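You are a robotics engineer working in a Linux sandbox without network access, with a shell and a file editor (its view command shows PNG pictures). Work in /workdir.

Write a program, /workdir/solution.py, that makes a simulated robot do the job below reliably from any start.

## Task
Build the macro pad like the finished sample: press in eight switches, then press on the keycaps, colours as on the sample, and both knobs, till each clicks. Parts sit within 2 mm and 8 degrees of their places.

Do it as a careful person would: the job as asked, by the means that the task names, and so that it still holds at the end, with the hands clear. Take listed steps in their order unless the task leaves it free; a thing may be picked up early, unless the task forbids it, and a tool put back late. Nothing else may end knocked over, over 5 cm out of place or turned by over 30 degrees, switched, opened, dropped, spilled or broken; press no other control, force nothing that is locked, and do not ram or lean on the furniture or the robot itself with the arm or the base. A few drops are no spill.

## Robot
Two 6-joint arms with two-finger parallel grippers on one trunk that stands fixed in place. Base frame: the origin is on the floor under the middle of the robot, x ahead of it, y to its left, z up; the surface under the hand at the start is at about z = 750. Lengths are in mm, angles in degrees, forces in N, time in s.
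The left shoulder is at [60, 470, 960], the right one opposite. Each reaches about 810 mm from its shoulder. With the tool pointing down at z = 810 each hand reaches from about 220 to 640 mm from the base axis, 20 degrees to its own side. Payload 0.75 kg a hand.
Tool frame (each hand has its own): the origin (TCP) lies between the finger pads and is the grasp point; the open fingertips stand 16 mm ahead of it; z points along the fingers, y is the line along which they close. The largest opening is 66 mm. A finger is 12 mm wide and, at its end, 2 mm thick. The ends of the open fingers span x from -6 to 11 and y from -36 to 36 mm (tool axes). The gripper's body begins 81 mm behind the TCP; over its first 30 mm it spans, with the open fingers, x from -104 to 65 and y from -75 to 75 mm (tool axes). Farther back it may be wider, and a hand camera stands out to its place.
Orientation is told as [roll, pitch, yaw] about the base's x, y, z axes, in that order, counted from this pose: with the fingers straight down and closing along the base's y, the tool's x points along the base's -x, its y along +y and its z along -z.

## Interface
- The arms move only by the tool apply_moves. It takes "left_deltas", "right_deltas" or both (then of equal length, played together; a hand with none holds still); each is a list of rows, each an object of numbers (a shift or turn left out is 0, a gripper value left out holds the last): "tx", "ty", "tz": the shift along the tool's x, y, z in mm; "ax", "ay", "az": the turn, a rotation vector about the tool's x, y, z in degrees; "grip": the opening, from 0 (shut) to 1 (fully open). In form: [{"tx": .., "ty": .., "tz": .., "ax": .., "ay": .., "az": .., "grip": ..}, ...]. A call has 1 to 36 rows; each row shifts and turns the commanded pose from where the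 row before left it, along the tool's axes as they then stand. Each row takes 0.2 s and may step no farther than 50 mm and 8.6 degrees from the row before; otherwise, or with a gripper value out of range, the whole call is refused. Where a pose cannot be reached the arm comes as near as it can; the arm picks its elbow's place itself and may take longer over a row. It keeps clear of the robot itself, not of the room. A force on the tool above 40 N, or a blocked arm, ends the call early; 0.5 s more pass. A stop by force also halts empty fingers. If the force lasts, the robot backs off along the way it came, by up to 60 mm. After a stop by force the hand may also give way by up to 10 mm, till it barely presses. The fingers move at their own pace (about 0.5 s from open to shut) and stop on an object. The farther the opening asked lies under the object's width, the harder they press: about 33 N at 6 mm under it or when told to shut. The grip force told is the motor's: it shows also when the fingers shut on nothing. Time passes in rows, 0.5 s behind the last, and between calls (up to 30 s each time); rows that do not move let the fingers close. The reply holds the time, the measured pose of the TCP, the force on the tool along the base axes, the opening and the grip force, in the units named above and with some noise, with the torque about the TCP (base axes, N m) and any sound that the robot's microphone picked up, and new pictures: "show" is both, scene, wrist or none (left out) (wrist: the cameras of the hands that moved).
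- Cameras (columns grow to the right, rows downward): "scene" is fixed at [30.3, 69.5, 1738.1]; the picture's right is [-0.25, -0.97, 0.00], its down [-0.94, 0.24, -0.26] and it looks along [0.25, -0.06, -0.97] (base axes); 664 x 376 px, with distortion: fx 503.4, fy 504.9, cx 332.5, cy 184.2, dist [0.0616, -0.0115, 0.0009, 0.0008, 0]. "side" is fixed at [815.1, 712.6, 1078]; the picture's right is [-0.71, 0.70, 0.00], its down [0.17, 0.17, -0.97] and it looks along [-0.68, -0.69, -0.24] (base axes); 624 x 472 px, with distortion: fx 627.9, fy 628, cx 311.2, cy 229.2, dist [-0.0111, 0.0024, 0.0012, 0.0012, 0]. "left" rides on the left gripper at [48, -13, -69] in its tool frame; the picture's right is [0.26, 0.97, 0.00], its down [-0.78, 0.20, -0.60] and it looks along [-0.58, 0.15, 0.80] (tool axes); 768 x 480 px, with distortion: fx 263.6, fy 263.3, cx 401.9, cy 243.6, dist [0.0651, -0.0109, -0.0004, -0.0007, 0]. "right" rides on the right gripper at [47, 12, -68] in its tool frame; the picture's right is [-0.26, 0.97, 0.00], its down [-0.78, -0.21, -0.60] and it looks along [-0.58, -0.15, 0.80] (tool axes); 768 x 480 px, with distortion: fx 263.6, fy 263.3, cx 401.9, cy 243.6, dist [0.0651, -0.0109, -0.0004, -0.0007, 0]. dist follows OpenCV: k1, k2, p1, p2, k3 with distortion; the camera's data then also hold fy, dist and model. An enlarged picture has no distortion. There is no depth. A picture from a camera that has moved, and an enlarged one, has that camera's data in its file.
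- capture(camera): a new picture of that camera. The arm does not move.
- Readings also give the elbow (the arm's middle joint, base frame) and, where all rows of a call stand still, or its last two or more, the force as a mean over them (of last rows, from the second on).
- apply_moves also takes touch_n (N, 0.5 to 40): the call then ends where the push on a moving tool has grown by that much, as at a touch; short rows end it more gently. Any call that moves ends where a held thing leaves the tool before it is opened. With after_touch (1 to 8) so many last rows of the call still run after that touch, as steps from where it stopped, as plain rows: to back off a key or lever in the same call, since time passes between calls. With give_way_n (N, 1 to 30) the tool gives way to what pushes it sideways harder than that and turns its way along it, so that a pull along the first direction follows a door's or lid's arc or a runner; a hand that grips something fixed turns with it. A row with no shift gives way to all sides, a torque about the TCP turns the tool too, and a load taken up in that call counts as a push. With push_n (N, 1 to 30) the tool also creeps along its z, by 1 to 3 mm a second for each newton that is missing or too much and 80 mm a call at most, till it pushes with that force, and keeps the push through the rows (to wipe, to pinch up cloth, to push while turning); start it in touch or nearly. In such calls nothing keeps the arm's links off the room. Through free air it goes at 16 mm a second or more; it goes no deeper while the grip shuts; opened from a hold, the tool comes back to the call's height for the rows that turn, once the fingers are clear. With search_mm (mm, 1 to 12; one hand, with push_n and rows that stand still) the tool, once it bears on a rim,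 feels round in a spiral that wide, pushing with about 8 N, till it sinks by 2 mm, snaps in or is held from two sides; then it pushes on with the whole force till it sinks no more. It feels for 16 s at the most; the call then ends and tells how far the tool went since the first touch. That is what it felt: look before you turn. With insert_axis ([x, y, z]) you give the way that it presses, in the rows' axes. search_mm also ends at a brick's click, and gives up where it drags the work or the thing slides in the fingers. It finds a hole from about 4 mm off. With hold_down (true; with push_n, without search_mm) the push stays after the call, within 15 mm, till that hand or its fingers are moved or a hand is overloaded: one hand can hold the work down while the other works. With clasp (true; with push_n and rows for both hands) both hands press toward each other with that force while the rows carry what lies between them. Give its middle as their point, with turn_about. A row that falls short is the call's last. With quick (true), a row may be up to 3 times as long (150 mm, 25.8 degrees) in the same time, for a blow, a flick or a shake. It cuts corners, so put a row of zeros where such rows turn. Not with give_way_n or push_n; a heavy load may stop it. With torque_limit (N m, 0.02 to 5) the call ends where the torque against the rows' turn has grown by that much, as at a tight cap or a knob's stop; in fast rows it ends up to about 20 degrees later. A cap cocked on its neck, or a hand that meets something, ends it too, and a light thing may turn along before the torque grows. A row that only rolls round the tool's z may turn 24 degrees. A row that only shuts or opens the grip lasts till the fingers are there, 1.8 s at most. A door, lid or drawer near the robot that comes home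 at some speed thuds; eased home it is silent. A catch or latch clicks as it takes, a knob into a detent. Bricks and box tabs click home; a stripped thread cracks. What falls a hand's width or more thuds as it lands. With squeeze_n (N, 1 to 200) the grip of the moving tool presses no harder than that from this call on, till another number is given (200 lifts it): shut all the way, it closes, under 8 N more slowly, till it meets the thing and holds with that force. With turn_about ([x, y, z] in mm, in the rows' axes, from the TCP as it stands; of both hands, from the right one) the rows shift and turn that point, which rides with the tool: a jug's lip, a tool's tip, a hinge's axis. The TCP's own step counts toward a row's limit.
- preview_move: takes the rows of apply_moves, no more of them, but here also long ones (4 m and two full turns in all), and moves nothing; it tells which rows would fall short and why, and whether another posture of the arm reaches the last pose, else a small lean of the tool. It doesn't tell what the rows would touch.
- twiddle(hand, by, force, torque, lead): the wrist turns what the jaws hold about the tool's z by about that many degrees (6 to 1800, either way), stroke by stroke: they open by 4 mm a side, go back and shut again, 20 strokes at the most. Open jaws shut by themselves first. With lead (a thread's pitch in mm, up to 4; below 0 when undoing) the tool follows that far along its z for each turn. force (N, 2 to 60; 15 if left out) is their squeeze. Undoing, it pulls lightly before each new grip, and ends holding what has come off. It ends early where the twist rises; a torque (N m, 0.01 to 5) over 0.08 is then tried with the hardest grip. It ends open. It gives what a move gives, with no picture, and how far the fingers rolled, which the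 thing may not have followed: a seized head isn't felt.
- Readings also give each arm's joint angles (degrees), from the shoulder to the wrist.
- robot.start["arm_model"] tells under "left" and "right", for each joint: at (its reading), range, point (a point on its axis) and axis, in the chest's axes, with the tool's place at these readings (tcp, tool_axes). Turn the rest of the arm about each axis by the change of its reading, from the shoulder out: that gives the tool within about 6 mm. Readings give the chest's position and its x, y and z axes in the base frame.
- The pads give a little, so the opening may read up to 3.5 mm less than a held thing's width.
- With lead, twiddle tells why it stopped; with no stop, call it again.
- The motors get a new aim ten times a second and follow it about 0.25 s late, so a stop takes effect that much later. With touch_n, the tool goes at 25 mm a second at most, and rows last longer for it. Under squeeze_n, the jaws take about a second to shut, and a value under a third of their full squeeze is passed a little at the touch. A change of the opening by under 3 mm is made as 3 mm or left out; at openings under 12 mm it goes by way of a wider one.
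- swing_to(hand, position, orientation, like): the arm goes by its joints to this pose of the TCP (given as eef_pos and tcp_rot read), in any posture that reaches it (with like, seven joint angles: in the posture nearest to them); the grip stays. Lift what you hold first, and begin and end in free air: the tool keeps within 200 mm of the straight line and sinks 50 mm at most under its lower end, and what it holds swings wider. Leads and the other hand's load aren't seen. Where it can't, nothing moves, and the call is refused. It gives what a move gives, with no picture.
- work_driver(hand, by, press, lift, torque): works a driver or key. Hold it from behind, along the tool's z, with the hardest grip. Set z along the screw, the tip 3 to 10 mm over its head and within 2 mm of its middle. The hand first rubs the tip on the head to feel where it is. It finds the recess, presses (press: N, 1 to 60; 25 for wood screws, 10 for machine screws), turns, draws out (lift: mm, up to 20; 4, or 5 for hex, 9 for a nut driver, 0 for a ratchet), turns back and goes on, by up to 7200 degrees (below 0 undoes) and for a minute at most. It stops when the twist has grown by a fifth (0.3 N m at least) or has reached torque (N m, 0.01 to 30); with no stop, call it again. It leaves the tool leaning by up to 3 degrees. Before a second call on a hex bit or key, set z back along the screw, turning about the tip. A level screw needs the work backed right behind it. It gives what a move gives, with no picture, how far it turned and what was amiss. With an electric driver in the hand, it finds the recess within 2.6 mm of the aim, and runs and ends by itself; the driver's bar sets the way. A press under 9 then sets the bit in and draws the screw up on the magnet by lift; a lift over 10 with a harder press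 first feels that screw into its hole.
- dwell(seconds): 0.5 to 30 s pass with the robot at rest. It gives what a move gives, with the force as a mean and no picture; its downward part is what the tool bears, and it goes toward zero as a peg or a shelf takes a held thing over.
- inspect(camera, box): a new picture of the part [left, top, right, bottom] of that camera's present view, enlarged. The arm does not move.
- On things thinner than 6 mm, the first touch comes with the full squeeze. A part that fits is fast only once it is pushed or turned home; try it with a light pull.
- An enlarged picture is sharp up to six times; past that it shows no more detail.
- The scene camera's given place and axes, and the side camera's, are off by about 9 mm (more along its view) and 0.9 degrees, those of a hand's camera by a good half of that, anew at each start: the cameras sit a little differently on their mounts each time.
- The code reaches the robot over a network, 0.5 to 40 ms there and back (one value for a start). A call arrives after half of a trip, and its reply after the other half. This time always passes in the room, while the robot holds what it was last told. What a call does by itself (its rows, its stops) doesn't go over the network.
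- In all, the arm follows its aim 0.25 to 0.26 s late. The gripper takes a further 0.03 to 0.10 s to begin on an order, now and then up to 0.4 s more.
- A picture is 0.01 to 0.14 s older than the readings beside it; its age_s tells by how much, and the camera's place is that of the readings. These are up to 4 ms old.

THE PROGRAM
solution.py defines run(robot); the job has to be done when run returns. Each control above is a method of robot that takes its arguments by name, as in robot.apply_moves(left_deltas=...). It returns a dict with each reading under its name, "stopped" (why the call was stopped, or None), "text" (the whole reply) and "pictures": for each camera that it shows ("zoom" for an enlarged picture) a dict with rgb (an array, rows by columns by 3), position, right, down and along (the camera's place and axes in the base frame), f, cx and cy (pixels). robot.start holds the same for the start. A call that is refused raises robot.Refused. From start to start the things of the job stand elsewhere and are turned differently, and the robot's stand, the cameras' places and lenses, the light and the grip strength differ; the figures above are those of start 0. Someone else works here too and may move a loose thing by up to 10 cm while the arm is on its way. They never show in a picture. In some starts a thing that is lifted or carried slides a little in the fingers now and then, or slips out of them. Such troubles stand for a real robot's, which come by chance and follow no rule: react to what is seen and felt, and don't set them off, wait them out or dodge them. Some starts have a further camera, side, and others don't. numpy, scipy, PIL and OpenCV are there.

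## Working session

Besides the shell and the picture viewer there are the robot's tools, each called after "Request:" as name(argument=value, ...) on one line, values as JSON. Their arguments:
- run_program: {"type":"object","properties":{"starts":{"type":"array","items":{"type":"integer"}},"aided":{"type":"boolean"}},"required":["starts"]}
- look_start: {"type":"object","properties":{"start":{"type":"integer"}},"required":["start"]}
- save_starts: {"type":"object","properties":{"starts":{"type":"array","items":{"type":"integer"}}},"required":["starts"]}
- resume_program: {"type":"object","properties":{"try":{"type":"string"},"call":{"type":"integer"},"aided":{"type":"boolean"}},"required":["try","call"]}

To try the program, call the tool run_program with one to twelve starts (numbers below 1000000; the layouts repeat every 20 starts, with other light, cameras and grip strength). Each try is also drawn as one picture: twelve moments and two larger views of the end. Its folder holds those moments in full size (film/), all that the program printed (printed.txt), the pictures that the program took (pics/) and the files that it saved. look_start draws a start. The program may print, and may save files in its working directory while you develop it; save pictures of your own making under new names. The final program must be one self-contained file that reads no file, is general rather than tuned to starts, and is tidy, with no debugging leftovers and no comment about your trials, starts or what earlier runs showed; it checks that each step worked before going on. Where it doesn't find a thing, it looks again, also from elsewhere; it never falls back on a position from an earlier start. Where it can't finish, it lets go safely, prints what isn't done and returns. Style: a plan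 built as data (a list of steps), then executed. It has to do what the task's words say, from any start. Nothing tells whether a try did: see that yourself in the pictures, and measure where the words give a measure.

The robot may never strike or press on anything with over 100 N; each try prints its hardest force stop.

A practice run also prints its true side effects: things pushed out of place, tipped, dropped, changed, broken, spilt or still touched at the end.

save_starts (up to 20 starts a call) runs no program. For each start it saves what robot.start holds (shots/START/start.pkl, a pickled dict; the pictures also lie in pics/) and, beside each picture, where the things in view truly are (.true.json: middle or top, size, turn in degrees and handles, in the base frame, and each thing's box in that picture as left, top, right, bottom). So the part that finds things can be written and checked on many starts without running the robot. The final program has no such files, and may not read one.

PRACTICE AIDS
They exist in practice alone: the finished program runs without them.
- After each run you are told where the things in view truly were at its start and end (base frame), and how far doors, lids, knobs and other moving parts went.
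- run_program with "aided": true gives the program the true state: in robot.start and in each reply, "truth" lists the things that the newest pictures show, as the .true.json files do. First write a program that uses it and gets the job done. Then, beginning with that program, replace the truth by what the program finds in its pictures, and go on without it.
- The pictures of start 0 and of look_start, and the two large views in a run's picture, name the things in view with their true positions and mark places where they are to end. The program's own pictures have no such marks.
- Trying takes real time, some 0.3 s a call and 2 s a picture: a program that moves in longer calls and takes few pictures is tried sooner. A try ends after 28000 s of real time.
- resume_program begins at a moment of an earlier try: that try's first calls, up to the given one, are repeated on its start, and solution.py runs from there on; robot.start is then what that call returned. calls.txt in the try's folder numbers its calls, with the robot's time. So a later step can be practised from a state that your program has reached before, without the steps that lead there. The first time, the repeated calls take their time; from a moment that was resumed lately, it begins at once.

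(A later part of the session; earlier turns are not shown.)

View /workdir/dev/m0.png

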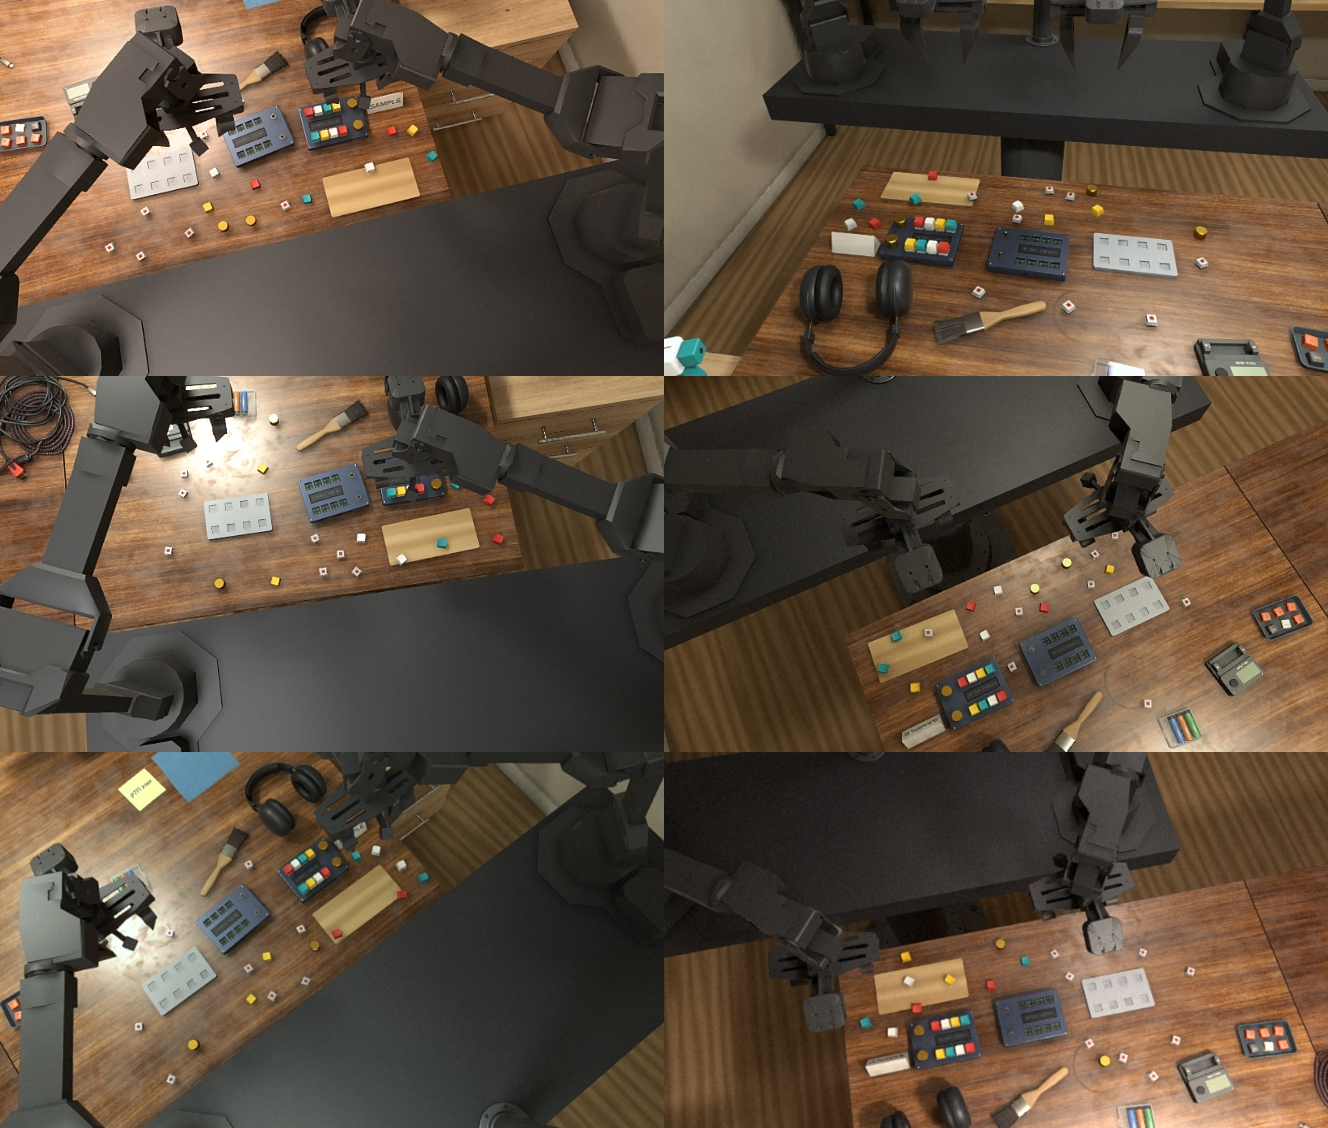

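View /workdir/dev/m6.png

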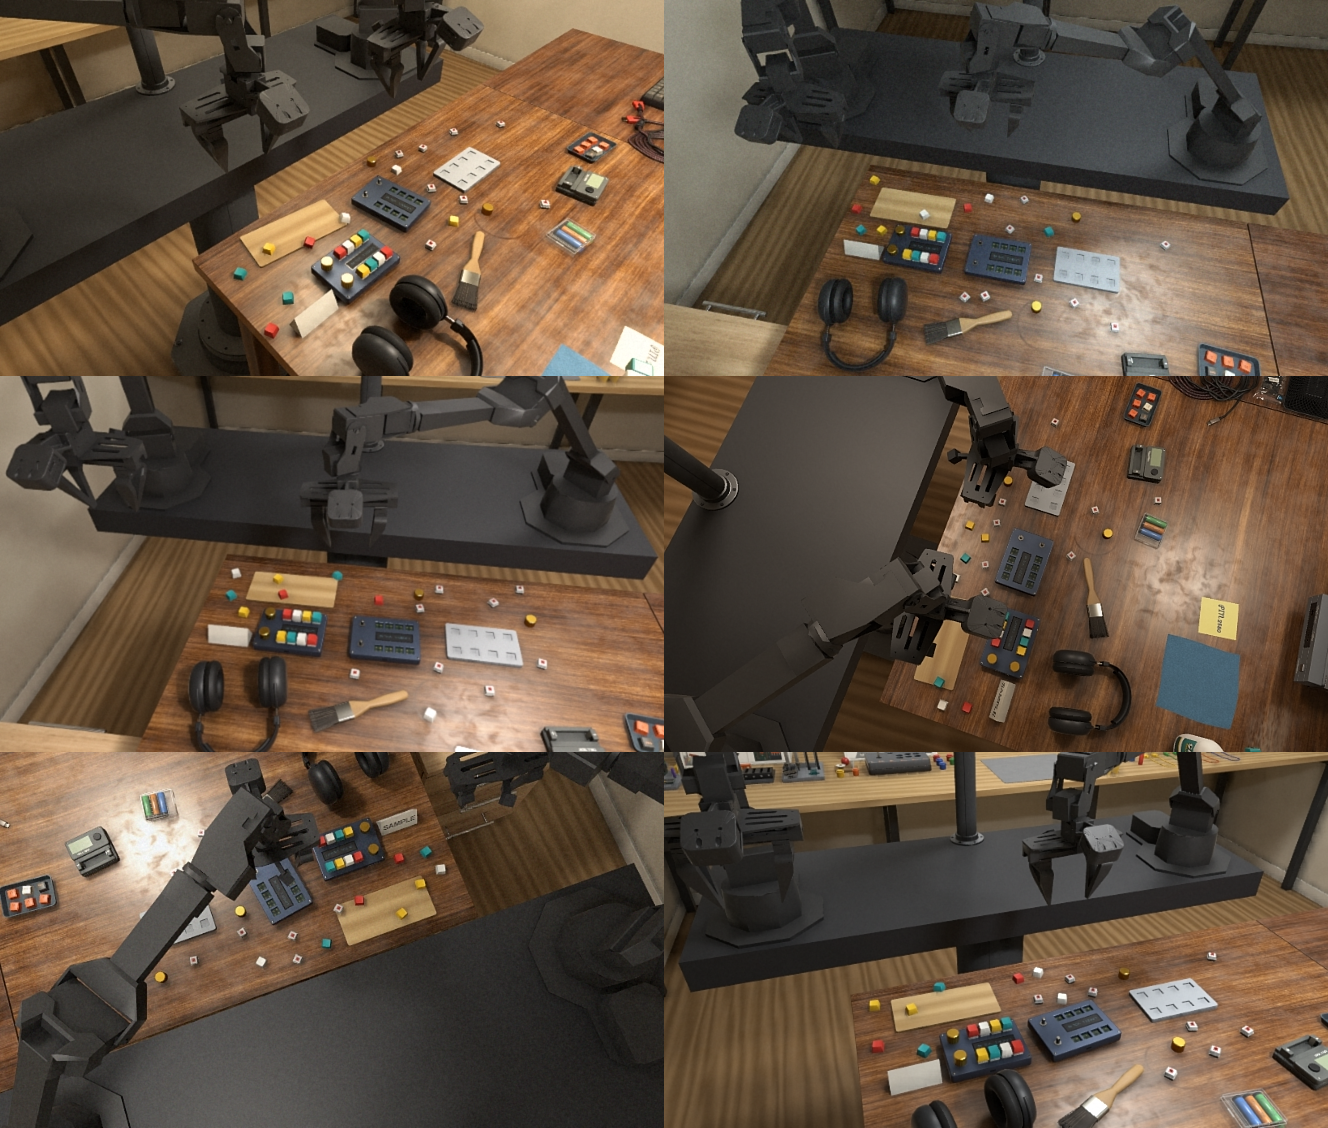

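View /workdir/dev/m12.png

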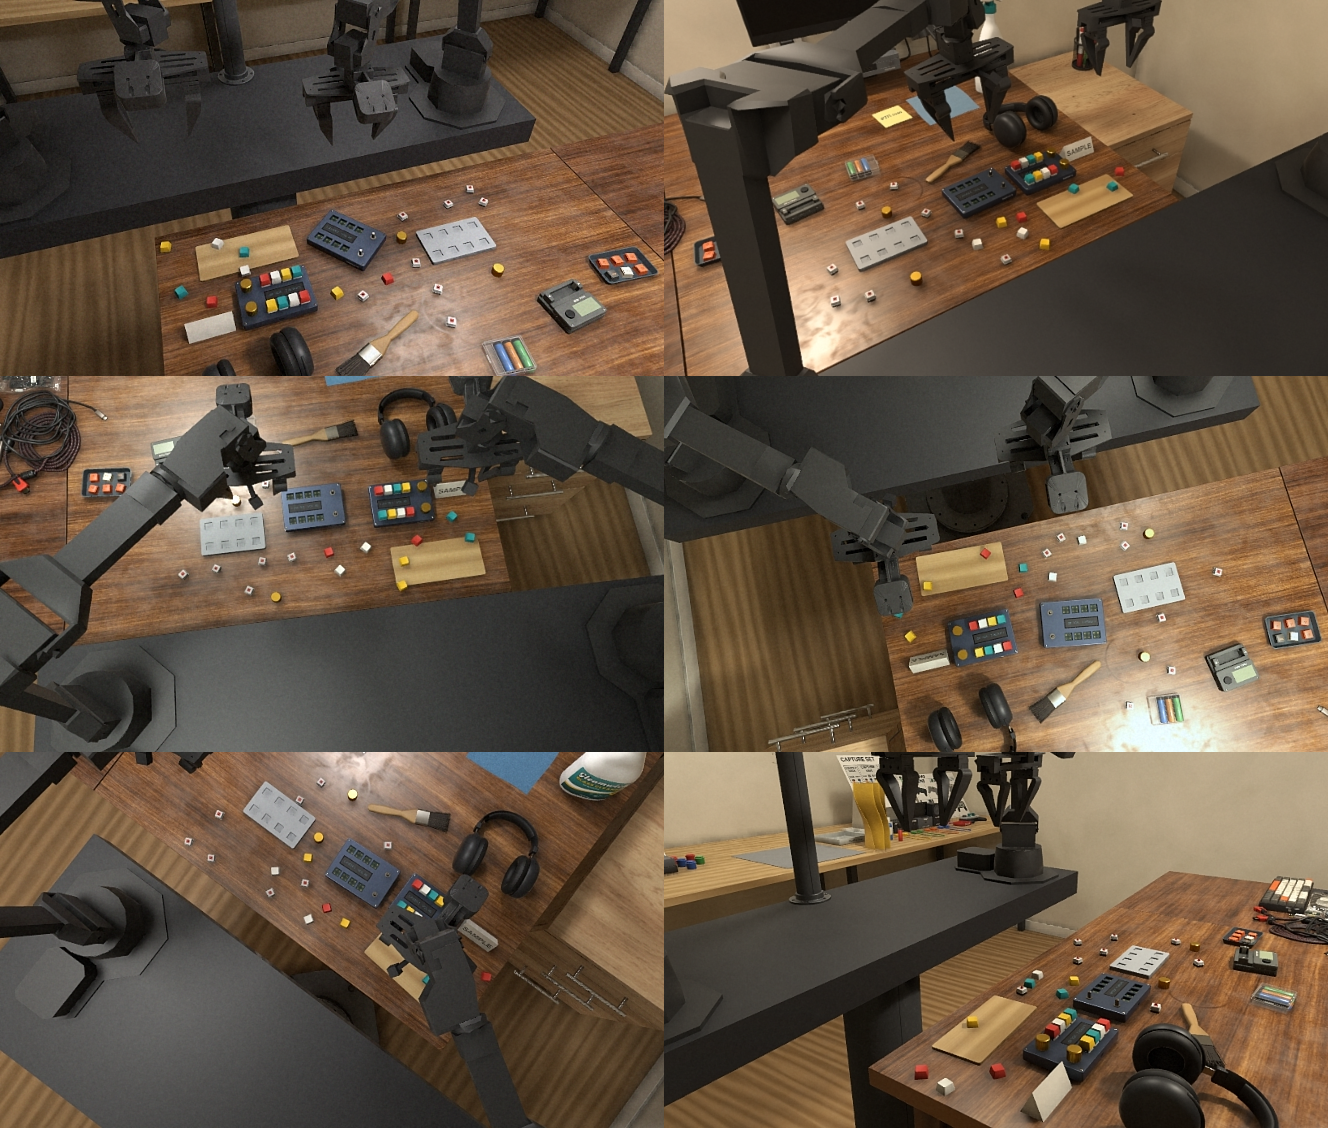

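```bash
cd /workdir && cat > dev/lib0.py <<'E'
import numpy as np, cv2, pickle, time, os, sys
from scipy.spatial.transform import Rotation as Rot
R0=np.diag([-1.,1.,-1.])
def rpy(r): return Rot.from_euler('xyz',r,degrees=True).as_matrix()@R0
def to_rpy(R): return Rot.from_matrix(R@R0).as_euler('xyz',degrees=True)
class Arm:
    def __init__(s,robot,side):
        s.robot,s.side=robot,side
        s.read(robot.start); s.cp,s.cR=s.p.copy(),s.R.copy()
    def read(s,r):
        s.r=r; s.p=np.array(r[s.side+'_eef_pos'],float); s.R=rpy(r[s.side+'_tcp_rot'])
    def rows(s,p,R,step=40,astep=8,n=None):
        p=np.array(p,float)
        rv=Rot.from_matrix(s.cR.T@R).as_rotvec()
        if n is None: n=int(max(1,np.ceil(np.linalg.norm(p-s.cp)/step),np.ceil(np.degrees(np.linalg.norm(rv))/astep)))
        d=(p-s.cp)/n; out=[]; Rc=s.cR
        for i in range(n):
            t=Rc.T@d; a=np.degrees(rv/n)
            out.append(dict(tx=t[0],ty=t[1],tz=t[2],ax=a[0],ay=a[1],az=a[2]))
            Rc=Rc@Rot.from_rotvec(rv/n).as_matrix()
        s.cp,s.cR=p,R
        return [{k:float(v) for k,v in o.items()} for o in out]
    def send(s,rows,**kw):
        r=s.robot.apply_moves(**{s.side+'_deltas':rows},**kw); s.read(r); return r
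    def go(s,p,R=None,grip=None,step=40,n=None,still=0,**kw):
        rows=s.rows(p,s.cR if R is None else R,step,n=n)+[{'tx':0.} for i in range(still)]
        if grip is not None: rows[0]['grip']=grip
        r=s.send(rows,**kw); s.log(); return r
    def log(s,tag=''):
        r=s.r
        print(tag,s.side,'t',r['t'],'cmd',s.cp.round(1),'err',(s.p-s.cp).round(1),'rot',to_rpy(s.cR).round(1),'rerr',np.degrees(Rot.from_matrix(s.R@s.cR.T).as_rotvec()).round(1),'F',r[s.side+'_ft_force'],'op',r[s.side+'_opening'],r[s.side+'_gripper_force'],r['stopped'])
N=[0]
def keep(r,name):
    pickle.dump(r,open(f'{name}.pkl','wb'))
E
cat dev/lib0.py > solution.py; cat >> solution.py <<'E'
def run(robot):
    print(os.getcwd(), os.listdir('.'), os.path.exists('/workdir/dev'), [m for m in dir(robot) if not m.startswith('__')])
    print(robot.start.keys()); print(robot.start['truth'])
    L,Rr=Arm(robot,'left'),Arm(robot,'right')
    r=Rr.go([330,-330,1000],rpy([0,0,0]))
    print(r['text'])
    t=time.time()
    r=L.go([400,113,900],rpy([0,0,9]),show='both'); print(time.time()-t); keep(r,'a')
    print(r['text'])
    for i in range(3): L.go(L.cp)
    r=L.go([400,113,820],grip=0.3,show='wrist'); keep(r,'b')
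    t=time.time()
    r=robot.inspect(camera='left',box=[274,40,530,296]); print(time.time()-t); keep(r,'c'); print(r['text'])
    t=time.time()
    r=robot.inspect(camera='left',box=[210,0,594,240]); print(time.time()-t); keep(r,'d'); print(r['text'])
    t=time.time()
    r=robot.inspect(camera='left',box=[338,160,466,240]); print(time.time()-t); keep(r,'e'); print(r['text'])
    for d in ([1,0,0],)*5+([-1,0,0],)*8+([0,1,0],)*5+([0,-1,0],)*8+([0,0,1],)*8+([0,0,-1],)*8:
        L.go(L.cp+d)
    L.go([400,113,860])
    L.go([400,-30,860],rpy([0,0,0]))
    r=L.go([400,-30,830],show='wrist'); keep(r,'f')
    r=robot.inspect(camera='left',box=[210,0,594,240]); keep(r,'g')
    L.go([400,-30,860])
    L.go([265,190,860],grip=1)
    r=L.go([265,190,810],show='wrist'); keep(r,'h')
    r=robot.inspect(camera='left',box=[210,0,594,240]); keep(r,'i')
    L.go([257,90,810],rpy([0,0,14]))
    r=L.go([257,90,795],show='wrist'); keep(r,'j')
    r=robot.inspect(camera='left',box=[338,120,466,220]); keep(r,'k')
    r=L.go([257,90,900],show='both')
E
```

```text
(no output)
```

Request:
run_program(starts=[0], aided=true)

```text
start 0: the program ran to its end; ended at 48 s after 63 calls; force stops 0; side effects: none; picture: runs/002_start0/film.png
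truly, at the start (base frame, mm): macro pad case middle [411.0, 113.0, 765.0], turned -81.0 degrees; key switch middle [257.0, 90.0, 758.0], turned 14.0 degrees; red blank keycap middle [359.0, -159.0, 755.0], turned 97.0 degrees; key switch middle [248.0, 283.0, 758.0], turned -62.0 degrees; white blank keycap middle [293.0, -94.0, 760.0], turned -177.0 degrees; key switch middle [467.0, 324.0, 758.0], turned 106.0 degrees; teal blank keycap middle [286.0, -225.0, 755.0], turned 29.0 degrees; key switch middle [494.0, 133.0, 758.0], turned 38.0 degrees; yellow blank keycap middle [290.0, 239.0, 755.0], turned 11.0 degrees; key switch middle [441.0, 219.0, 758.0], turned 11.0 degrees; teal blank keycap middle [260.0, 46.0, 755.0], turned 174.0 degrees; key switch middle [310.0, 357.0, 758.0], turned 115.0 degrees; yellow blank keycap middle [351.0, -203.0, 755.0], turned -147.0 degrees; key switch middle [256.0, 432.0, 758.0], turned 20.0 degrees; white blank keycap middle [357.0, 214.0, 755.0], turned -72.0 degrees; key switch middle [226.0, 379.0, 758.0], turned 21.0 degrees
truly, at the end (base frame, mm): macro pad case middle [411.0, 113.0, 765.0], turned -81.0 degrees; key switch middle [257.0, 90.0, 758.0], turned 14.0 degrees; red blank keycap middle [359.0, -159.0, 755.0], turned 97.0 degrees; key switch middle [248.0, 283.0, 758.0], turned -62.0 degrees; white blank keycap middle [293.0, -94.0, 760.0], turned -177.0 degrees; key switch middle [467.0, 324.0, 758.0], turned 106.0 degrees; teal blank keycap middle [286.0, -225.0, 755.0], turned 29.0 degrees; key switch middle [494.0, 133.0, 758.0], turned 38.0 degrees; yellow blank keycap middle [290.0, 239.0, 755.0], turned 11.0 degrees; key switch middle [441.0, 219.0, 758.0], turned 11.0 degrees; teal blank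 keycap middle [260.0, 46.0, 755.0], turned 174.0 degrees; key switch middle [310.0, 357.0, 758.0], turned 115.0 degrees; yellow blank keycap middle [351.0, -203.0, 755.0], turned -147.0 degrees; key switch middle [256.0, 432.0, 758.0], turned 20.0 degrees; white blank keycap middle [357.0, 214.0, 755.0], turned -72.0 degrees; key switch middle [226.0, 379.0, 758.0], turned 21.0 degrees
rr [ 0.5  0.5 -0. ] F [-4.4, 5.7, -1.1] op 19.6 0.0 None
 left t 31.7 cmd [397. 110. 827.] err [-0.8  1.4 -5.9] rot [0. 0. 9.] rerr [ 0.4  0.4 -0. ] F [-1.5, 2.6, -1.9] op 19.6 0.1 None
 left t 32.4 cmd [397. 110. 828.] err [-1.1  1.7 -6.7] rot [0. 0. 9.] rerr [ 0.6  0.5 -0.1] F [-1.5, 2.6, -2.7] op 19.6 0.0 None
 left t 33.2 cmd [397. 110. 827.] err [-1.1  1.6 -5.6] rot [0. 0. 9.] rerr [ 0.5  0.5 -0.1] F [-0.4, 0.0, -1.6] op 19.6 0.1 None
 left t 33.9 cmd [397. 110. 826.] err [-1.1  1.5 -4.5] rot [0. 0. 9.] rerr [ 0.5  0.5 -0.1] F [0.7, -0.3, -1.4] op 19.6 0.1 None
 left t 34.6 cmd [397. 110. 825.] err [-1.   1.4 -3.5] rot [0. 0. 9.] rerr [ 0.5  0.5 -0.1] F [-0.9, 0.0, 0.3] op 19.6 0.0 None
 left t 35.4 cmd [397. 110. 824.] err [-0.7  1.  -2.4] rot [0. 0. 9.] rerr [ 0.4  0.4 -0.1] F [-0.3, 0.9, 1.4] op 19.6 0.1 None
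 left t 36.1 cmd [397. 110. 823.] err [-0.1  0.  -1.7] rot [0. 0. 9.] rerr [ 0.2  0.1 -0.1] F [2.0, -2.7, 0.4] op 19.6 0.0 None
 left t 36.8 cmd [397. 110. 822.] err [-0.2  0.  -0.8] rot [0. 0. 9.] rerr [ 0.2  0.1 -0.1] F [-0.9, 1.2, 1.3] op 19.6 0.0 None
 left t 37.5 cmd [397. 110. 821.] err [ 0.1 -0.3  0.2] rot [0. 0. 9.] rerr [ 0.1  0.  -0.1] F [-0.5, 1.2, 0.8] op 19.6 0.2 None
 left t 38.2 cmd [397. 110. 820.] err [ 0.1 -0.3  1.1] rot [0. 0. 9.] rerr [ 0.1  0.  -0.1] F [-0.3, 0.8, 0.9] op 19.6 0.0 None
 left t 39.2 cmd [400. 113. 860.] err [ -6.3   1.3 -18.1] rot [0. 0. 9.] rerr [ 1.6  1.5 -0.1] F [-0.6, 0.5, -4.8] op 19.6 0.1 None
 left t 40.6 cmd [400. -30. 860.] err [1.2 8.7 3.1] rot [0. 0. 0.] rerr [-0.5 -0.3  0.9] F [-5.1, 8.0, 0.7] op 19.6 0.0 None
 left t 41.3 cmd [400. -30. 830.] err [ -2.7  13.8 -18.6] rot [0. 0. 0.] rerr [1.9 1.3 0.8] F [9.6, -13.3, -0.8] op 19.6 0.0 None
 left t 42.1 cmd [400. -30. 860.] err [1.3 7.3 9.9] rot [0. 0. 0.] rerr [-1.  -0.7  0.7] F [-7.1, 9.3, 1.5] op 19.6 0.1 None
 left t 44.3 cmd [265. 190. 860.] err [-2.5  3.7 -1.7] rot [0. 0. 0.] rerr [0.5 0.2 0.7] F [2.8, -6.5, -2.2] op 65.5 0.1 None
 left t 45.2 cmd [265. 190. 810.] err [-0.8  5.6  7.6] rot [0. 0. 0.] rerr [-0.7 -0.7  0.8] F [0.4, -1.1, 2.9] op 65.5 0.1 None
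 left t 46.4 cmd [257.  90. 810.] err [-0.1 12.4  4. ] rot [ 0.  0. 14.] rerr [-0.4 -0.5  0.5] F [-3.7, 6.7, 0.4] op 65.5 0.0 None
 left t 47.1 cmd [257.  90. 795.] err [-0.6 10.6  4.5] rot [ 0.  0. 14.] rerr [-0.1 -0.3  0.5] F [-1.8, 5.8, 2.7] op 65.5 0.1 None
 left t 48.3 cmd [257.  90. 900.] err [ -2.3  14.1 -14.9] rot [ 0.  0. 14.] rerr [1.7 0.5 0.6] F [0.4, 1.2, -5.0] op 65.5 0.0 None
```

```bash
cd /workdir && ls runs/002_start0 runs/002_start0/pics; cut -c1-400 runs/002_start0/printed.txt | head -130; head -8 runs/002_start0/calls.txt | cut -c1-300
```

```text
runs/002_start0:
a.pkl
b.pkl
c.pkl
calls.txt
d.pkl
e.pkl
f.pkl
film
film.png
g.pkl
h.pkl
i.pkl
j.pkl
k.pkl
pics
printed.txt
solution.py

runs/002_start0/pics:
000_left.json
000_left.png
000_right.json
000_right.png
000_scene.json
000_scene.png
000_side.json
000_side.png
002_left.json
002_left.png
002_scene.json
002_scene.png
006_left.json
006_left.png
007_zoom.json
007_zoom.png
008_zoom.json
008_zoom.png
009_zoom.json
009_zoom.png
061_left.json
061_left.png
062_zoom.json
062_zoom.png
065_left.json
065_left.png
066_zoom.json
066_zoom.png
069_left.json
069_left.png
070_zoom.json
070_zoom.png
071_left.json
071_left.png
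071_scene.json
071_scene.png
/workdir/runs/002_start0 ['.link', 'solution.py', 'printed.txt', 'pics'] True ['Refused', '_answer', '_n', 'start']
dict_keys(['stopped', 'text', 't', 'left_eef_pos', 'left_tcp_rot', 'left_ft_force', 'left_torque', 'left_opening', 'left_gripper_force', 'left_joint angles', 'left_elbow', 'right_eef_pos', 'right_tcp_rot', 'right_ft_force', 'right_torque', 'right_opening', 'right_gripper_force', 'right_joint angles', 'right_elbow', 'chest position', 'chest axes', 'truth', 'pictures', 'arm_model'])
[{'name': 'macro pad case', 'centre': [411.0, 113.0, 765.0], 'size': [128.0, 92.0, 31.0], 'yaw': -81.0, 'tilt': 0, 'foot_top_z': [750.0, 781.0]}, {'name': 'key switch', 'centre': [257.0, 90.0, 758.0], 'size': [16.0, 16.0, 15.0], 'yaw': 14.0, 'tilt': 0, 'foot_top_z': [750.0, 765.0]}, {'name': 'red blank keycap', 'centre': [359.0, -159.0, 755.0], 'size': [18.0, 18.0, 11.0], 'yaw': 97.0, 'tilt': 0, '
 right t 2.2 cmd [ 330. -330. 1000.] err [ 1.4  2.  -2.3] rot [0. 0. 0.] rerr [0.2 0.6 0.1] F [6.5, 4.1, 2.0] op 66.1 0.1 None
t: 2.2
left_eef_pos: [304.8, 181.1, 1091.0]
left_tcp_rot: [0.5, 0.3, -0.1]
left_ft_force: [0.0, 1.1, 0.2]
left_torque: [-0.07, 0.0, -0.01]
left_opening: 66.1
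left_gripper_force: 0.0
left_joint angles: [49.8, 4.6, 0.0, 78.5, -0.1, 97.6, 49.7]
left_elbow: [114.1, 405.9, 1253.9]
right_eef_pos: [331.4, -328.0, 997.7]
right_tcp_rot: [0.2, 0.6, 0.1]
right_ft_force: [6.5, 4.1, 2.0]
right_torque: [-0.13, 0.17, 0.01]
right_opening: 66.1
right_gripper_force: 0.1
right_joint angles: [27.3, -8.3, 0.0, 111.4, 0.5, 77.3, 27.0]
right_elbow: [74.0, -462.9, 1265.0]
right joints allow a turn about the tool's z of: [140.0, -200.0]
chest position: [-0.0, -0.0, 959.9]
chest axes: [[1.0, 0.0, 0.0], [0.0, 1.0, 0.0], [0.0, 0.0, 1.0]]
 left t 4.0 cmd [400. 113. 900.] err [-2.7  0.5  3.8] rot [0. 0. 9.] rerr [ 0.1  0.3 -0.7] F [-7.3, 7.5, 1.0] op 66.1 0.0 None
3.1287684440612793
t: 4.0
left_eef_pos: [397.3, 113.5, 903.8]
left_tcp_rot: [0.1, 0.3, 8.3]
left_ft_force: [-7.3, 7.5, 1.0]
left_torque: [0.17, 0.08, -0.06]
left_opening: 66.1
left_gripper_force: 0.0
left_joint angles: [46.5, 30.6, 0.0, 75.7, 0.2, 73.9, 54.6]
left_elbow: [199.9, 321.9, 1188.0]
right_eef_pos: [331.2, -328.6, 997.7]
right_tcp_rot: [0.4, 0.6, 0.1]
right_ft_force: [5.8, 3.6, 1.7]
right_torque: [-0.11, 0.15, -0.02]
right_opening: 66.1
right_gripper_force: 0.1
right_joint angles: [27.1, -8.4, 0.0, 111.5, 0.7, 77.3, 26.8]
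right_elbow: [72.9, -463.0, 1265.0]
left joints allow a turn about the tool's z of: [230.0, -120.0]
chest position: [-0.0, -0.0, 959.9]
chest axes: [[1.0, 0.0, 0.0], [0.0, 1.0, 0.0], [0.0, 0.0, 1.0]]
 left t 4.7 cmd [400. 113. 900.] err [-1.2 -0.5  3.1] rot [0. 0. 9.] rerr [-0.   0.2 -0.4] F [-7.7, 7.2, -1.5] op 66.1 0.0 None
 left t 5.5 cmd [400. 113. 900.] err [-1.1 -0.6  3.2] rot [0. 0. 9.] rerr [-0.1  0.2 -0.3] F [-6.4, 5.9, -0.3] op 66.1 0.0 None
 left t 6.2 cmd [400. 113. 900.] err [-1.  -0.7  3.2] rot [0. 0. 9.] rerr [-0.1  0.2 -0.3] F [-4.1, 4.1, 1.1] op 66.1 0.1 None
 left t 7.6 cmd [400. 113. 820.] err [ 3.1 -4.2  7.3] rot [0. 0. 9.] rerr [-0.6 -0.5 -0.2] F [1.3, -0.5, 4.2] op 19.6 0.1 None
0.8333654403686523
1.92 times; it has an f, cx and cy of its own
0.7485713958740234
2.06 times; it has an f, cx and cy of its own
0.7546777725219727
6.03 times; it has an f, cx and cy of its own
 left t 8.4 cmd [401. 113. 820.] err [ 1.9 -4.   7. ] rot [0. 0. 9.] rerr [-0.5 -0.5 -0.2] F [0.8, -0.2, 2.4] op 19.6 0.0 None
 left t 9.2 cmd [402. 113. 820.] err [ 0.8 -3.7  6.6] rot [0. 0. 9.] rerr [-0.5 -0.5 -0.2] F [-0.3, 0.1, 2.1] op 19.6 0.0 None
 left t 9.9 cmd [403. 113. 820.] err [-0.3 -3.5  5.6] rot [0. 0. 9.] rerr [-0.4 -0.4 -0.1] F [-2.4, 1.5, 2.2] op 19.6 0.1 None
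 left t 10.6 cmd [404. 113. 820.] err [-0.8 -2.6  4.4] rot [0. 0. 9.] rerr [-0.4 -0.3 -0.1] F [-4.0, 4.5, 2.0] op 19.6 0.1 None
 left t 11.3 cmd [405. 113. 820.] err [-1.7 -2.5  4.3] rot [0. 0. 9.] rerr [-0.4 -0.3 -0.1] F [-3.7, 3.4, 1.7] op 19.6 0.2 None
 left t 12.1 cmd [404. 113. 820.] err [-0.6 -2.5  4.2] rot [0. 0. 9.] rerr [-0.4 -0.3 -0.1] F [-3.9, 3.5, 1.4] op 19.6 0.1 None
 left t 12.8 cmd [403. 113. 820.] err [ 0.4 -2.5  4.1] rot [0. 0. 9.] rerr [-0.4 -0.3 -0.1] F [1.8, -2.2, 1.8] op 19.6 0.0 None
 left t 13.5 cmd [402. 113. 820.] err [ 1.4 -2.3  3.9] rot [0. 0. 9.] rerr [-0.4 -0.3 -0.1] F [1.8, -2.0, 2.8] op 19.6 0.0 None
 left t 14.3 cmd [401. 113. 820.] err [ 2.  -2.   3.3] rot [0. 0. 9.] rerr [-0.3 -0.2 -0.1] F [2.7, -2.0, 2.5] op 19.6 0.1 None
 left t 15.0 cmd [400. 113. 820.] err [ 2.6 -1.6  3. ] rot [0. 0. 9.] rerr [-0.2 -0.1 -0.1] F [2.1, -3.3, 1.7] op 19.6 0.0 None
 left t 15.7 cmd [399. 113. 820.] err [ 3.3 -1.3  2.6] rot [0. 0. 9.] rerr [-0.2 -0.1 -0.1] F [4.1, -3.2, 1.2] op 19.6 0.1 None
 left t 16.4 cmd [398. 113. 820.] err [ 2.  -1.1  0.4] rot [0. 0. 9.] rerr [ 0.   0.  -0.1] F [3.6, -3.9, 1.1] op 19.6 0.1 None
 left t 17.2 cmd [397. 113. 820.] err [ 1.9 -1.1 -0.1] rot [0. 0. 9.] rerr [ 0.1  0.1 -0.1] F [5.2, -4.1, 0.2] op 19.6 0.0 None
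 left t 17.9 cmd [397. 114. 820.] err [ 0.3 -0.5 -2.9] rot [0. 0. 9.] rerr [ 0.3  0.2 -0.1] F [5.1, -4.5, 0.5] op 19.6 0.0 None
 left t 18.6 cmd [397. 115. 820.] err [-0.4 -0.7 -3.7] rot [0. 0. 9.] rerr [ 0.3  0.4 -0.1] F [4.9, -6.0, 0.1] op 19.6 0.0 None
 left t 19.4 cmd [397. 116. 820.] err [-0.7 -1.4 -4.1] rot [0. 0. 9.] rerr [ 0.4  0.4 -0.1] F [4.9, -4.9, 0.2] op 19.6 0.1 None
 left t 20.1 cmd [397. 117. 820.] err [-1.7 -1.3 -5.7] rot [0. 0. 9.] rerr [ 0.5  0.5 -0.1] F [4.9, -6.1, -0.2] op 19.6 0.0 None
 left t 20.8 cmd [397. 118. 820.] err [-1.8 -1.2 -6.5] rot [0. 0. 9.] rerr [ 0.6  0.6 -0.1] F [5.5, -7.3, 0.0] op 19.6 0.0 None
 left t 21.5 cmd [397. 117. 820.] err [-1.8 -0.1 -6.6] rot [0. 0. 9.] rerr [ 0.6  0.6 -0.1] F [5.0, -6.8, -1.1] op 19.6 0.0 None
 left t 22.3 cmd [397. 116. 820.] err [-1.9  1.  -6.5] rot [0. 0. 9.] rerr [ 0.6  0.6 -0.1] F [0.5, -0.1, -1.6] op 19.6 0.0 None
 left t 23.0 cmd [397. 115. 820.] err [-1.8  1.9 -6.4] rot [0. 0. 9.] rerr [ 0.6  0.6 -0.1] F [-0.9, 2.8, -1.7] op 19.6 0.1 None
 left t 23.7 cmd [397. 114. 820.] err [-1.9  2.9 -6.2] rot [0. 0. 9.] rerr [ 0.6  0.6 -0.1] F [-3.0, 4.4, -2.1] op 19.6 0.1 None
 left t 24.4 cmd [397. 113. 820.] err [-0.8  2.6 -4.4] rot [0. 0. 9.] rerr [ 0.4  0.5 -0.1] F [-4.7, 6.6, -1.0] op 19.6 0.1 None
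 left t 25.2 cmd [397. 112. 820.] err [-1.5  2.7 -4.2] rot [0. 0. 9.] rerr [ 0.4  0.4 -0.1] F [-4.5, 4.7, -1.1] op 19.6 0.0 None
 left t 25.9 cmd [397. 111. 820.] err [-0.9  2.9 -3.5] rot [0. 0. 9.] rerr [ 0.3  0.4 -0.1] F [-5.0, 6.3, -1.1] op 19.6 0.1 None
 left t 26.6 cmd [397. 110. 820.] err [ 0.4  2.1 -1.4] rot [0. 0. 9.] rerr [ 0.2  0.1 -0.1] F [-5.6, 7.7, 0.6] op 19.6 0.0 None
 left t 27.4 cmd [397. 110. 821.] err [ 0.3  2.1 -2.2] rot [0. 0. 9.] rerr [ 0.2  0.1 -0.1] F [-4.7, 4.8, -0.2] op 19.6 0.0 None
 left t 28.1 cmd [397. 110. 822.] err [ 0.   2.2 -3.1] rot [0. 0. 9.] rerr [ 0.3  0.2 -0.1] F [-4.6, 4.9, 0.1] op 19.6 0.1 None
 left t 28.8 cmd [397. 110. 823.] err [-0.8  1.8 -3.8] rot [0. 0. 9.] rerr [ 0.3  0.4 -0. ] F [-3.7, 5.9, -0.4] op 19.6 0.0 None
 left t 29.5 cmd [397. 110. 824.] err [-1.   1.8 -4.4] rot [0. 0. 9.] rerr [ 0.4  0.4 -0. ] F [-4.9, 5.9, -0.8] op 19.6 0.0 None
 left t 30.3 cmd [397. 110. 825.] err [-1.1  1.7 -5.2] rot [0. 0. 9.] rerr [ 0.4  0.4 -0. ] F [-3.7, 6.6, -1.7] op 19.6 0.0 None
 left t 31.0 cmd [397. 110. 826.] err [-1.4  1.8 -5.9] rot [0. 0. 9.] rerr [ 0.5  0.5 -0. ] F [-4.4, 5.7, -1.1] op 19.6 0.0 None
 left t 31.7 cmd [397. 110. 827.] err [-0.8  1.4 -5.9] rot [0. 0. 9.] rerr [ 0.4  0.4 -0. ] F [-1.5, 2.6, -1.9] op 19.6 0.1 None
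 left t 32.4 cmd [397. 110. 828.] err [-1.1  1.7 -6.7] rot [0. 0. 9.] rerr [ 0.6  0.5 -0.1] F [-1.5, 2.6, -2.7] op 19.6 0.0 None
 left t 33.2 cmd [397. 110. 827.] err [-1.1  1.6 -5.6] rot [0. 0. 9.] rerr [ 0.5  0.5 -0.1] F [-0.4, 0.0, -1.6] op 19.6 0.1 None
 left t 33.9 cmd [397. 110. 826.] err [-1.1  1.5 -4.5] rot [0. 0. 9.] rerr [ 0.5  0.5 -0.1] F [0.7, -0.3, -1.4] op 19.6 0.1 None
 left t 34.6 cmd [397. 110. 825.] err [-1.   1.4 -3.5] rot [0. 0. 9.] rerr [ 0.5  0.5 -0.1] F [-0.9, 0.0, 0.3] op 19.6 0.0 None
 left t 35.4 cmd [397. 110. 824.] err [-0.7  1.  -2.4] rot [0. 0. 9.] rerr [ 0.4  0.4 -0.1] F [-0.3, 0.9, 1.4] op 19.6 0.1 None
 left t 36.1 cmd [397. 110. 823.] err [-0.1  0.  -1.7] rot [0. 0. 9.] rerr [ 0.2  0.1 -0.1] F [2.0, -2.7, 0.4] op 19.6 0.0 None
 left t 36.8 cmd [397. 110. 822.] err [-0.2  0.  -0.8] rot [0. 0. 9.] rerr [ 0.2  0.1 -0.1] F [-0.9, 1.2, 1.3] op 19.6 0.0 None
 left t 37.5 cmd [397. 110. 821.] err [ 0.1 -0.3  0.2] rot [0. 0. 9.] rerr [ 0.1  0.  -0.1] F [-0.5, 1.2, 0.8] op 19.6 0.2 None
 left t 38.2 cmd [397. 110. 820.] err [ 0.1 -0.3  1.1] rot [0. 0. 9.] rerr [ 0.1  0.  -0.1] F [-0.3, 0.8, 0.9] op 19.6 0.0 None
 left t 39.2 cmd [400. 113. 860.] err [ -6.3   1.3 -18.1] rot [0. 0. 9.] rerr [ 1.6  1.5 -0.1] F [-0.6, 0.5, -4.8] op 19.6 0.1 None
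 left t 40.6 cmd [400. -30. 860.] err [1.2 8.7 3.1] rot [0. 0. 0.] rerr [-0.5 -0.3  0.9] F [-5.1, 8.0, 0.7] op 19.6 0.0 None
 left t 41.3 cmd [400. -30. 830.] err [ -2.7  13.8 -18.6] rot [0. 0. 0.] rerr [1.9 1.3 0.8] F [9.6, -13.3, -0.8] op 19.6 0.0 None
 left t 42.1 cmd [400. -30. 860.] err [1.3 7.3 9.9] rot [0. 0. 0.] rerr [-1.  -0.7  0.7] F [-7.1, 9.3, 1.5] op 19.6 0.1 None
 left t 44.3 cmd [265. 190. 860.] err [-2.5  3.7 -1.7] rot [0. 0. 0.] rerr [0.5 0.2 0.7] F [2.8, -6.5, -2.2] op 65.5 0.1 None
 left t 45.2 cmd [265. 190. 810.] err [-0.8  5.6  7.6] rot [0. 0. 0.] rerr [-0.7 -0.7  0.8] F [0.4, -1.1, 2.9] op 65.5 0.1 None
 left t 46.4 cmd [257.  90. 810.] err [-0.1 12.4  4. ] rot [ 0.  0. 14.] rerr [-0.4 -0.5  0.5] F [-3.7, 6.7, 0.4] op 65.5 0.0 None
 left t 47.1 cmd [257.  90. 795.] err [-0.6 10.6  4.5] rot [ 0.  0. 14.] rerr [-0.1 -0.3  0.5] F [-1.8, 5.8, 2.7] op 65.5 0.1 None
 left t 48.3 cmd [257.  90. 900.] err [ -2.3  14.1 -14.9] rot [ 0.  0. 14.] rerr [1.7 0.5 0.6] F [0.4, 1.2, -5.0] op 65.5 0.0 None
1 2.2 s apply_moves
2 4.0 s apply_moves
3 4.7 s apply_moves
4 5.5 s apply_moves
5 6.2 s apply_moves
6 7.6 s apply_moves
7 7.7 s inspect
8 7.7 s inspect
```

View /workdir/runs/002_start0/pics/006_left.png

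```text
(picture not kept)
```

View /workdir/runs/002_start0/pics/008_zoom.png

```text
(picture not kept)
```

View /workdir/runs/002_start0/pics/009_zoom.png

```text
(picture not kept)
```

View /workdir/runs/002_start0/pics/062_zoom.png

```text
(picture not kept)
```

View /workdir/runs/002_start0/pics/066_zoom.png

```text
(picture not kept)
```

View /workdir/runs/002_start0/pics/070_zoom.png

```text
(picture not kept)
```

```bash
cd /workdir && cat >> dev/lib0.py <<'E'
class Kin:
    def __init__(s,start,side):
        m=start['arm_model'][side]; idx=[0,1,3,4,5,6]
        s.at=np.array(m['at'])[idx]; s.pt=np.array(m['point'])[idx]+[0,0,960.]; s.ax=np.array(m['axis'])[idx]
        s.ax/=np.linalg.norm(s.ax,axis=1)[:,None]
        s.tcp=np.array(m['tcp'])+[0,0,960.]; u,_,vt=np.linalg.svd(np.array(m['tool_axes']).T); s.R=u@vt
    def fk(s,q):
        R=np.eye(3); t=np.zeros(3); P=[];A=[]
        for i in range(6):
            P.append(R@s.pt[i]+t); A.append(R@s.ax[i])
            Ri=Rot.from_rotvec(s.ax[i]*np.radians(q[i]-s.at[i])).as_matrix()
            t=R@(s.pt[i]-Ri@s.pt[i])+t; R=R@Ri
        p=R@s.tcp+t
        J=np.array([np.r_[np.cross(a,p-o)*np.pi/180,a] for a,o in zip(A,P)]).T
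        return p,R@s.R,J
    def ik(s,p,R,q):
        q=np.array(q,float)
        for i in range(30):
            p0,R_,J=s.fk(q)
            e=np.r_[p-p0,np.degrees(Rot.from_matrix(R@R_.T).as_rotvec())]
            d=np.linalg.solve(J,e); q+=d*min(1,20/max(1e-9,abs(d).max()))
            if abs(d).max()<1e-4: break
        return q
def jq(r,side): return np.array(r[side+'_joint angles'])[[0,1,3,4,5,6]]
E
cat dev/lib0.py > solution.py; cat >> solution.py <<'E'
def run(robot):
    np.set_printoptions(suppress=True,linewidth=200,precision=2)
    L,Rr=Arm(robot,'left'),Arm(robot,'right')
    K=Kin(robot.start,'left')
    Rr.go([330,-330,1000],rpy([0,0,0]))
    L.go([400,113,900],rpy([0,0,0]))
    print(robot.preview_move(left_deltas=[{'tz':1}])['text'])
    log=[]
    q0=K.ik(L.cp,L.cR,jq(L.r,'left'))
    def goq(q,n=1,still=0,tag=''):
        p,R,_=K.fk(q)
        t=time.time()
        r=L.send(L.rows(p,R,n=n)+[{'tx':0.}]*still)
        qm=K.ik(L.p,L.R,q)
        log.append((tag,q.copy(),qm,jq(r,'left'),L.p.copy(),r['left_ft_force'],r['left_torque'],r['t']))
        print(tag,r['t'],round(time.time()-t,2),q-q0,'|',qm-q0,'|',jq(r,'left')-qm,r['left_ft_force'])
    amp=np.array([1,1,1,2,2,2.])
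    x=0
    for d in [0.2]*12+[-0.2]*24+[0.2]*24:
        x+=d; goq(q0+amp*x,tag='tri')
    for i in range(3):
        r=robot.dwell(seconds=1); L.read(r); print(K.ik(L.p,L.R,q0)-q0)
    for n in (1,2,4,8):
        goq(q0-amp*2,n=max(n,2),tag=f'n{n}'); goq(q0,n=n,tag=f'n{n}');goq(q0,tag='still'); goq(q0+amp*2,n=n,tag=f'n{n}'); goq(q0,n=n,tag=f'n{n}');goq(q0,tag='still')
    r=robot.swing_to(hand='left',position=[400,150,880],orientation=[0,0,0]); print(r['text'])
    r=robot.swing_to(hand='left',position=[400,150,880],orientation=[0,0,0]); print(r['text'])
    pickle.dump(log,open('log.pkl','wb'))
E
```

```text
(no output)
```

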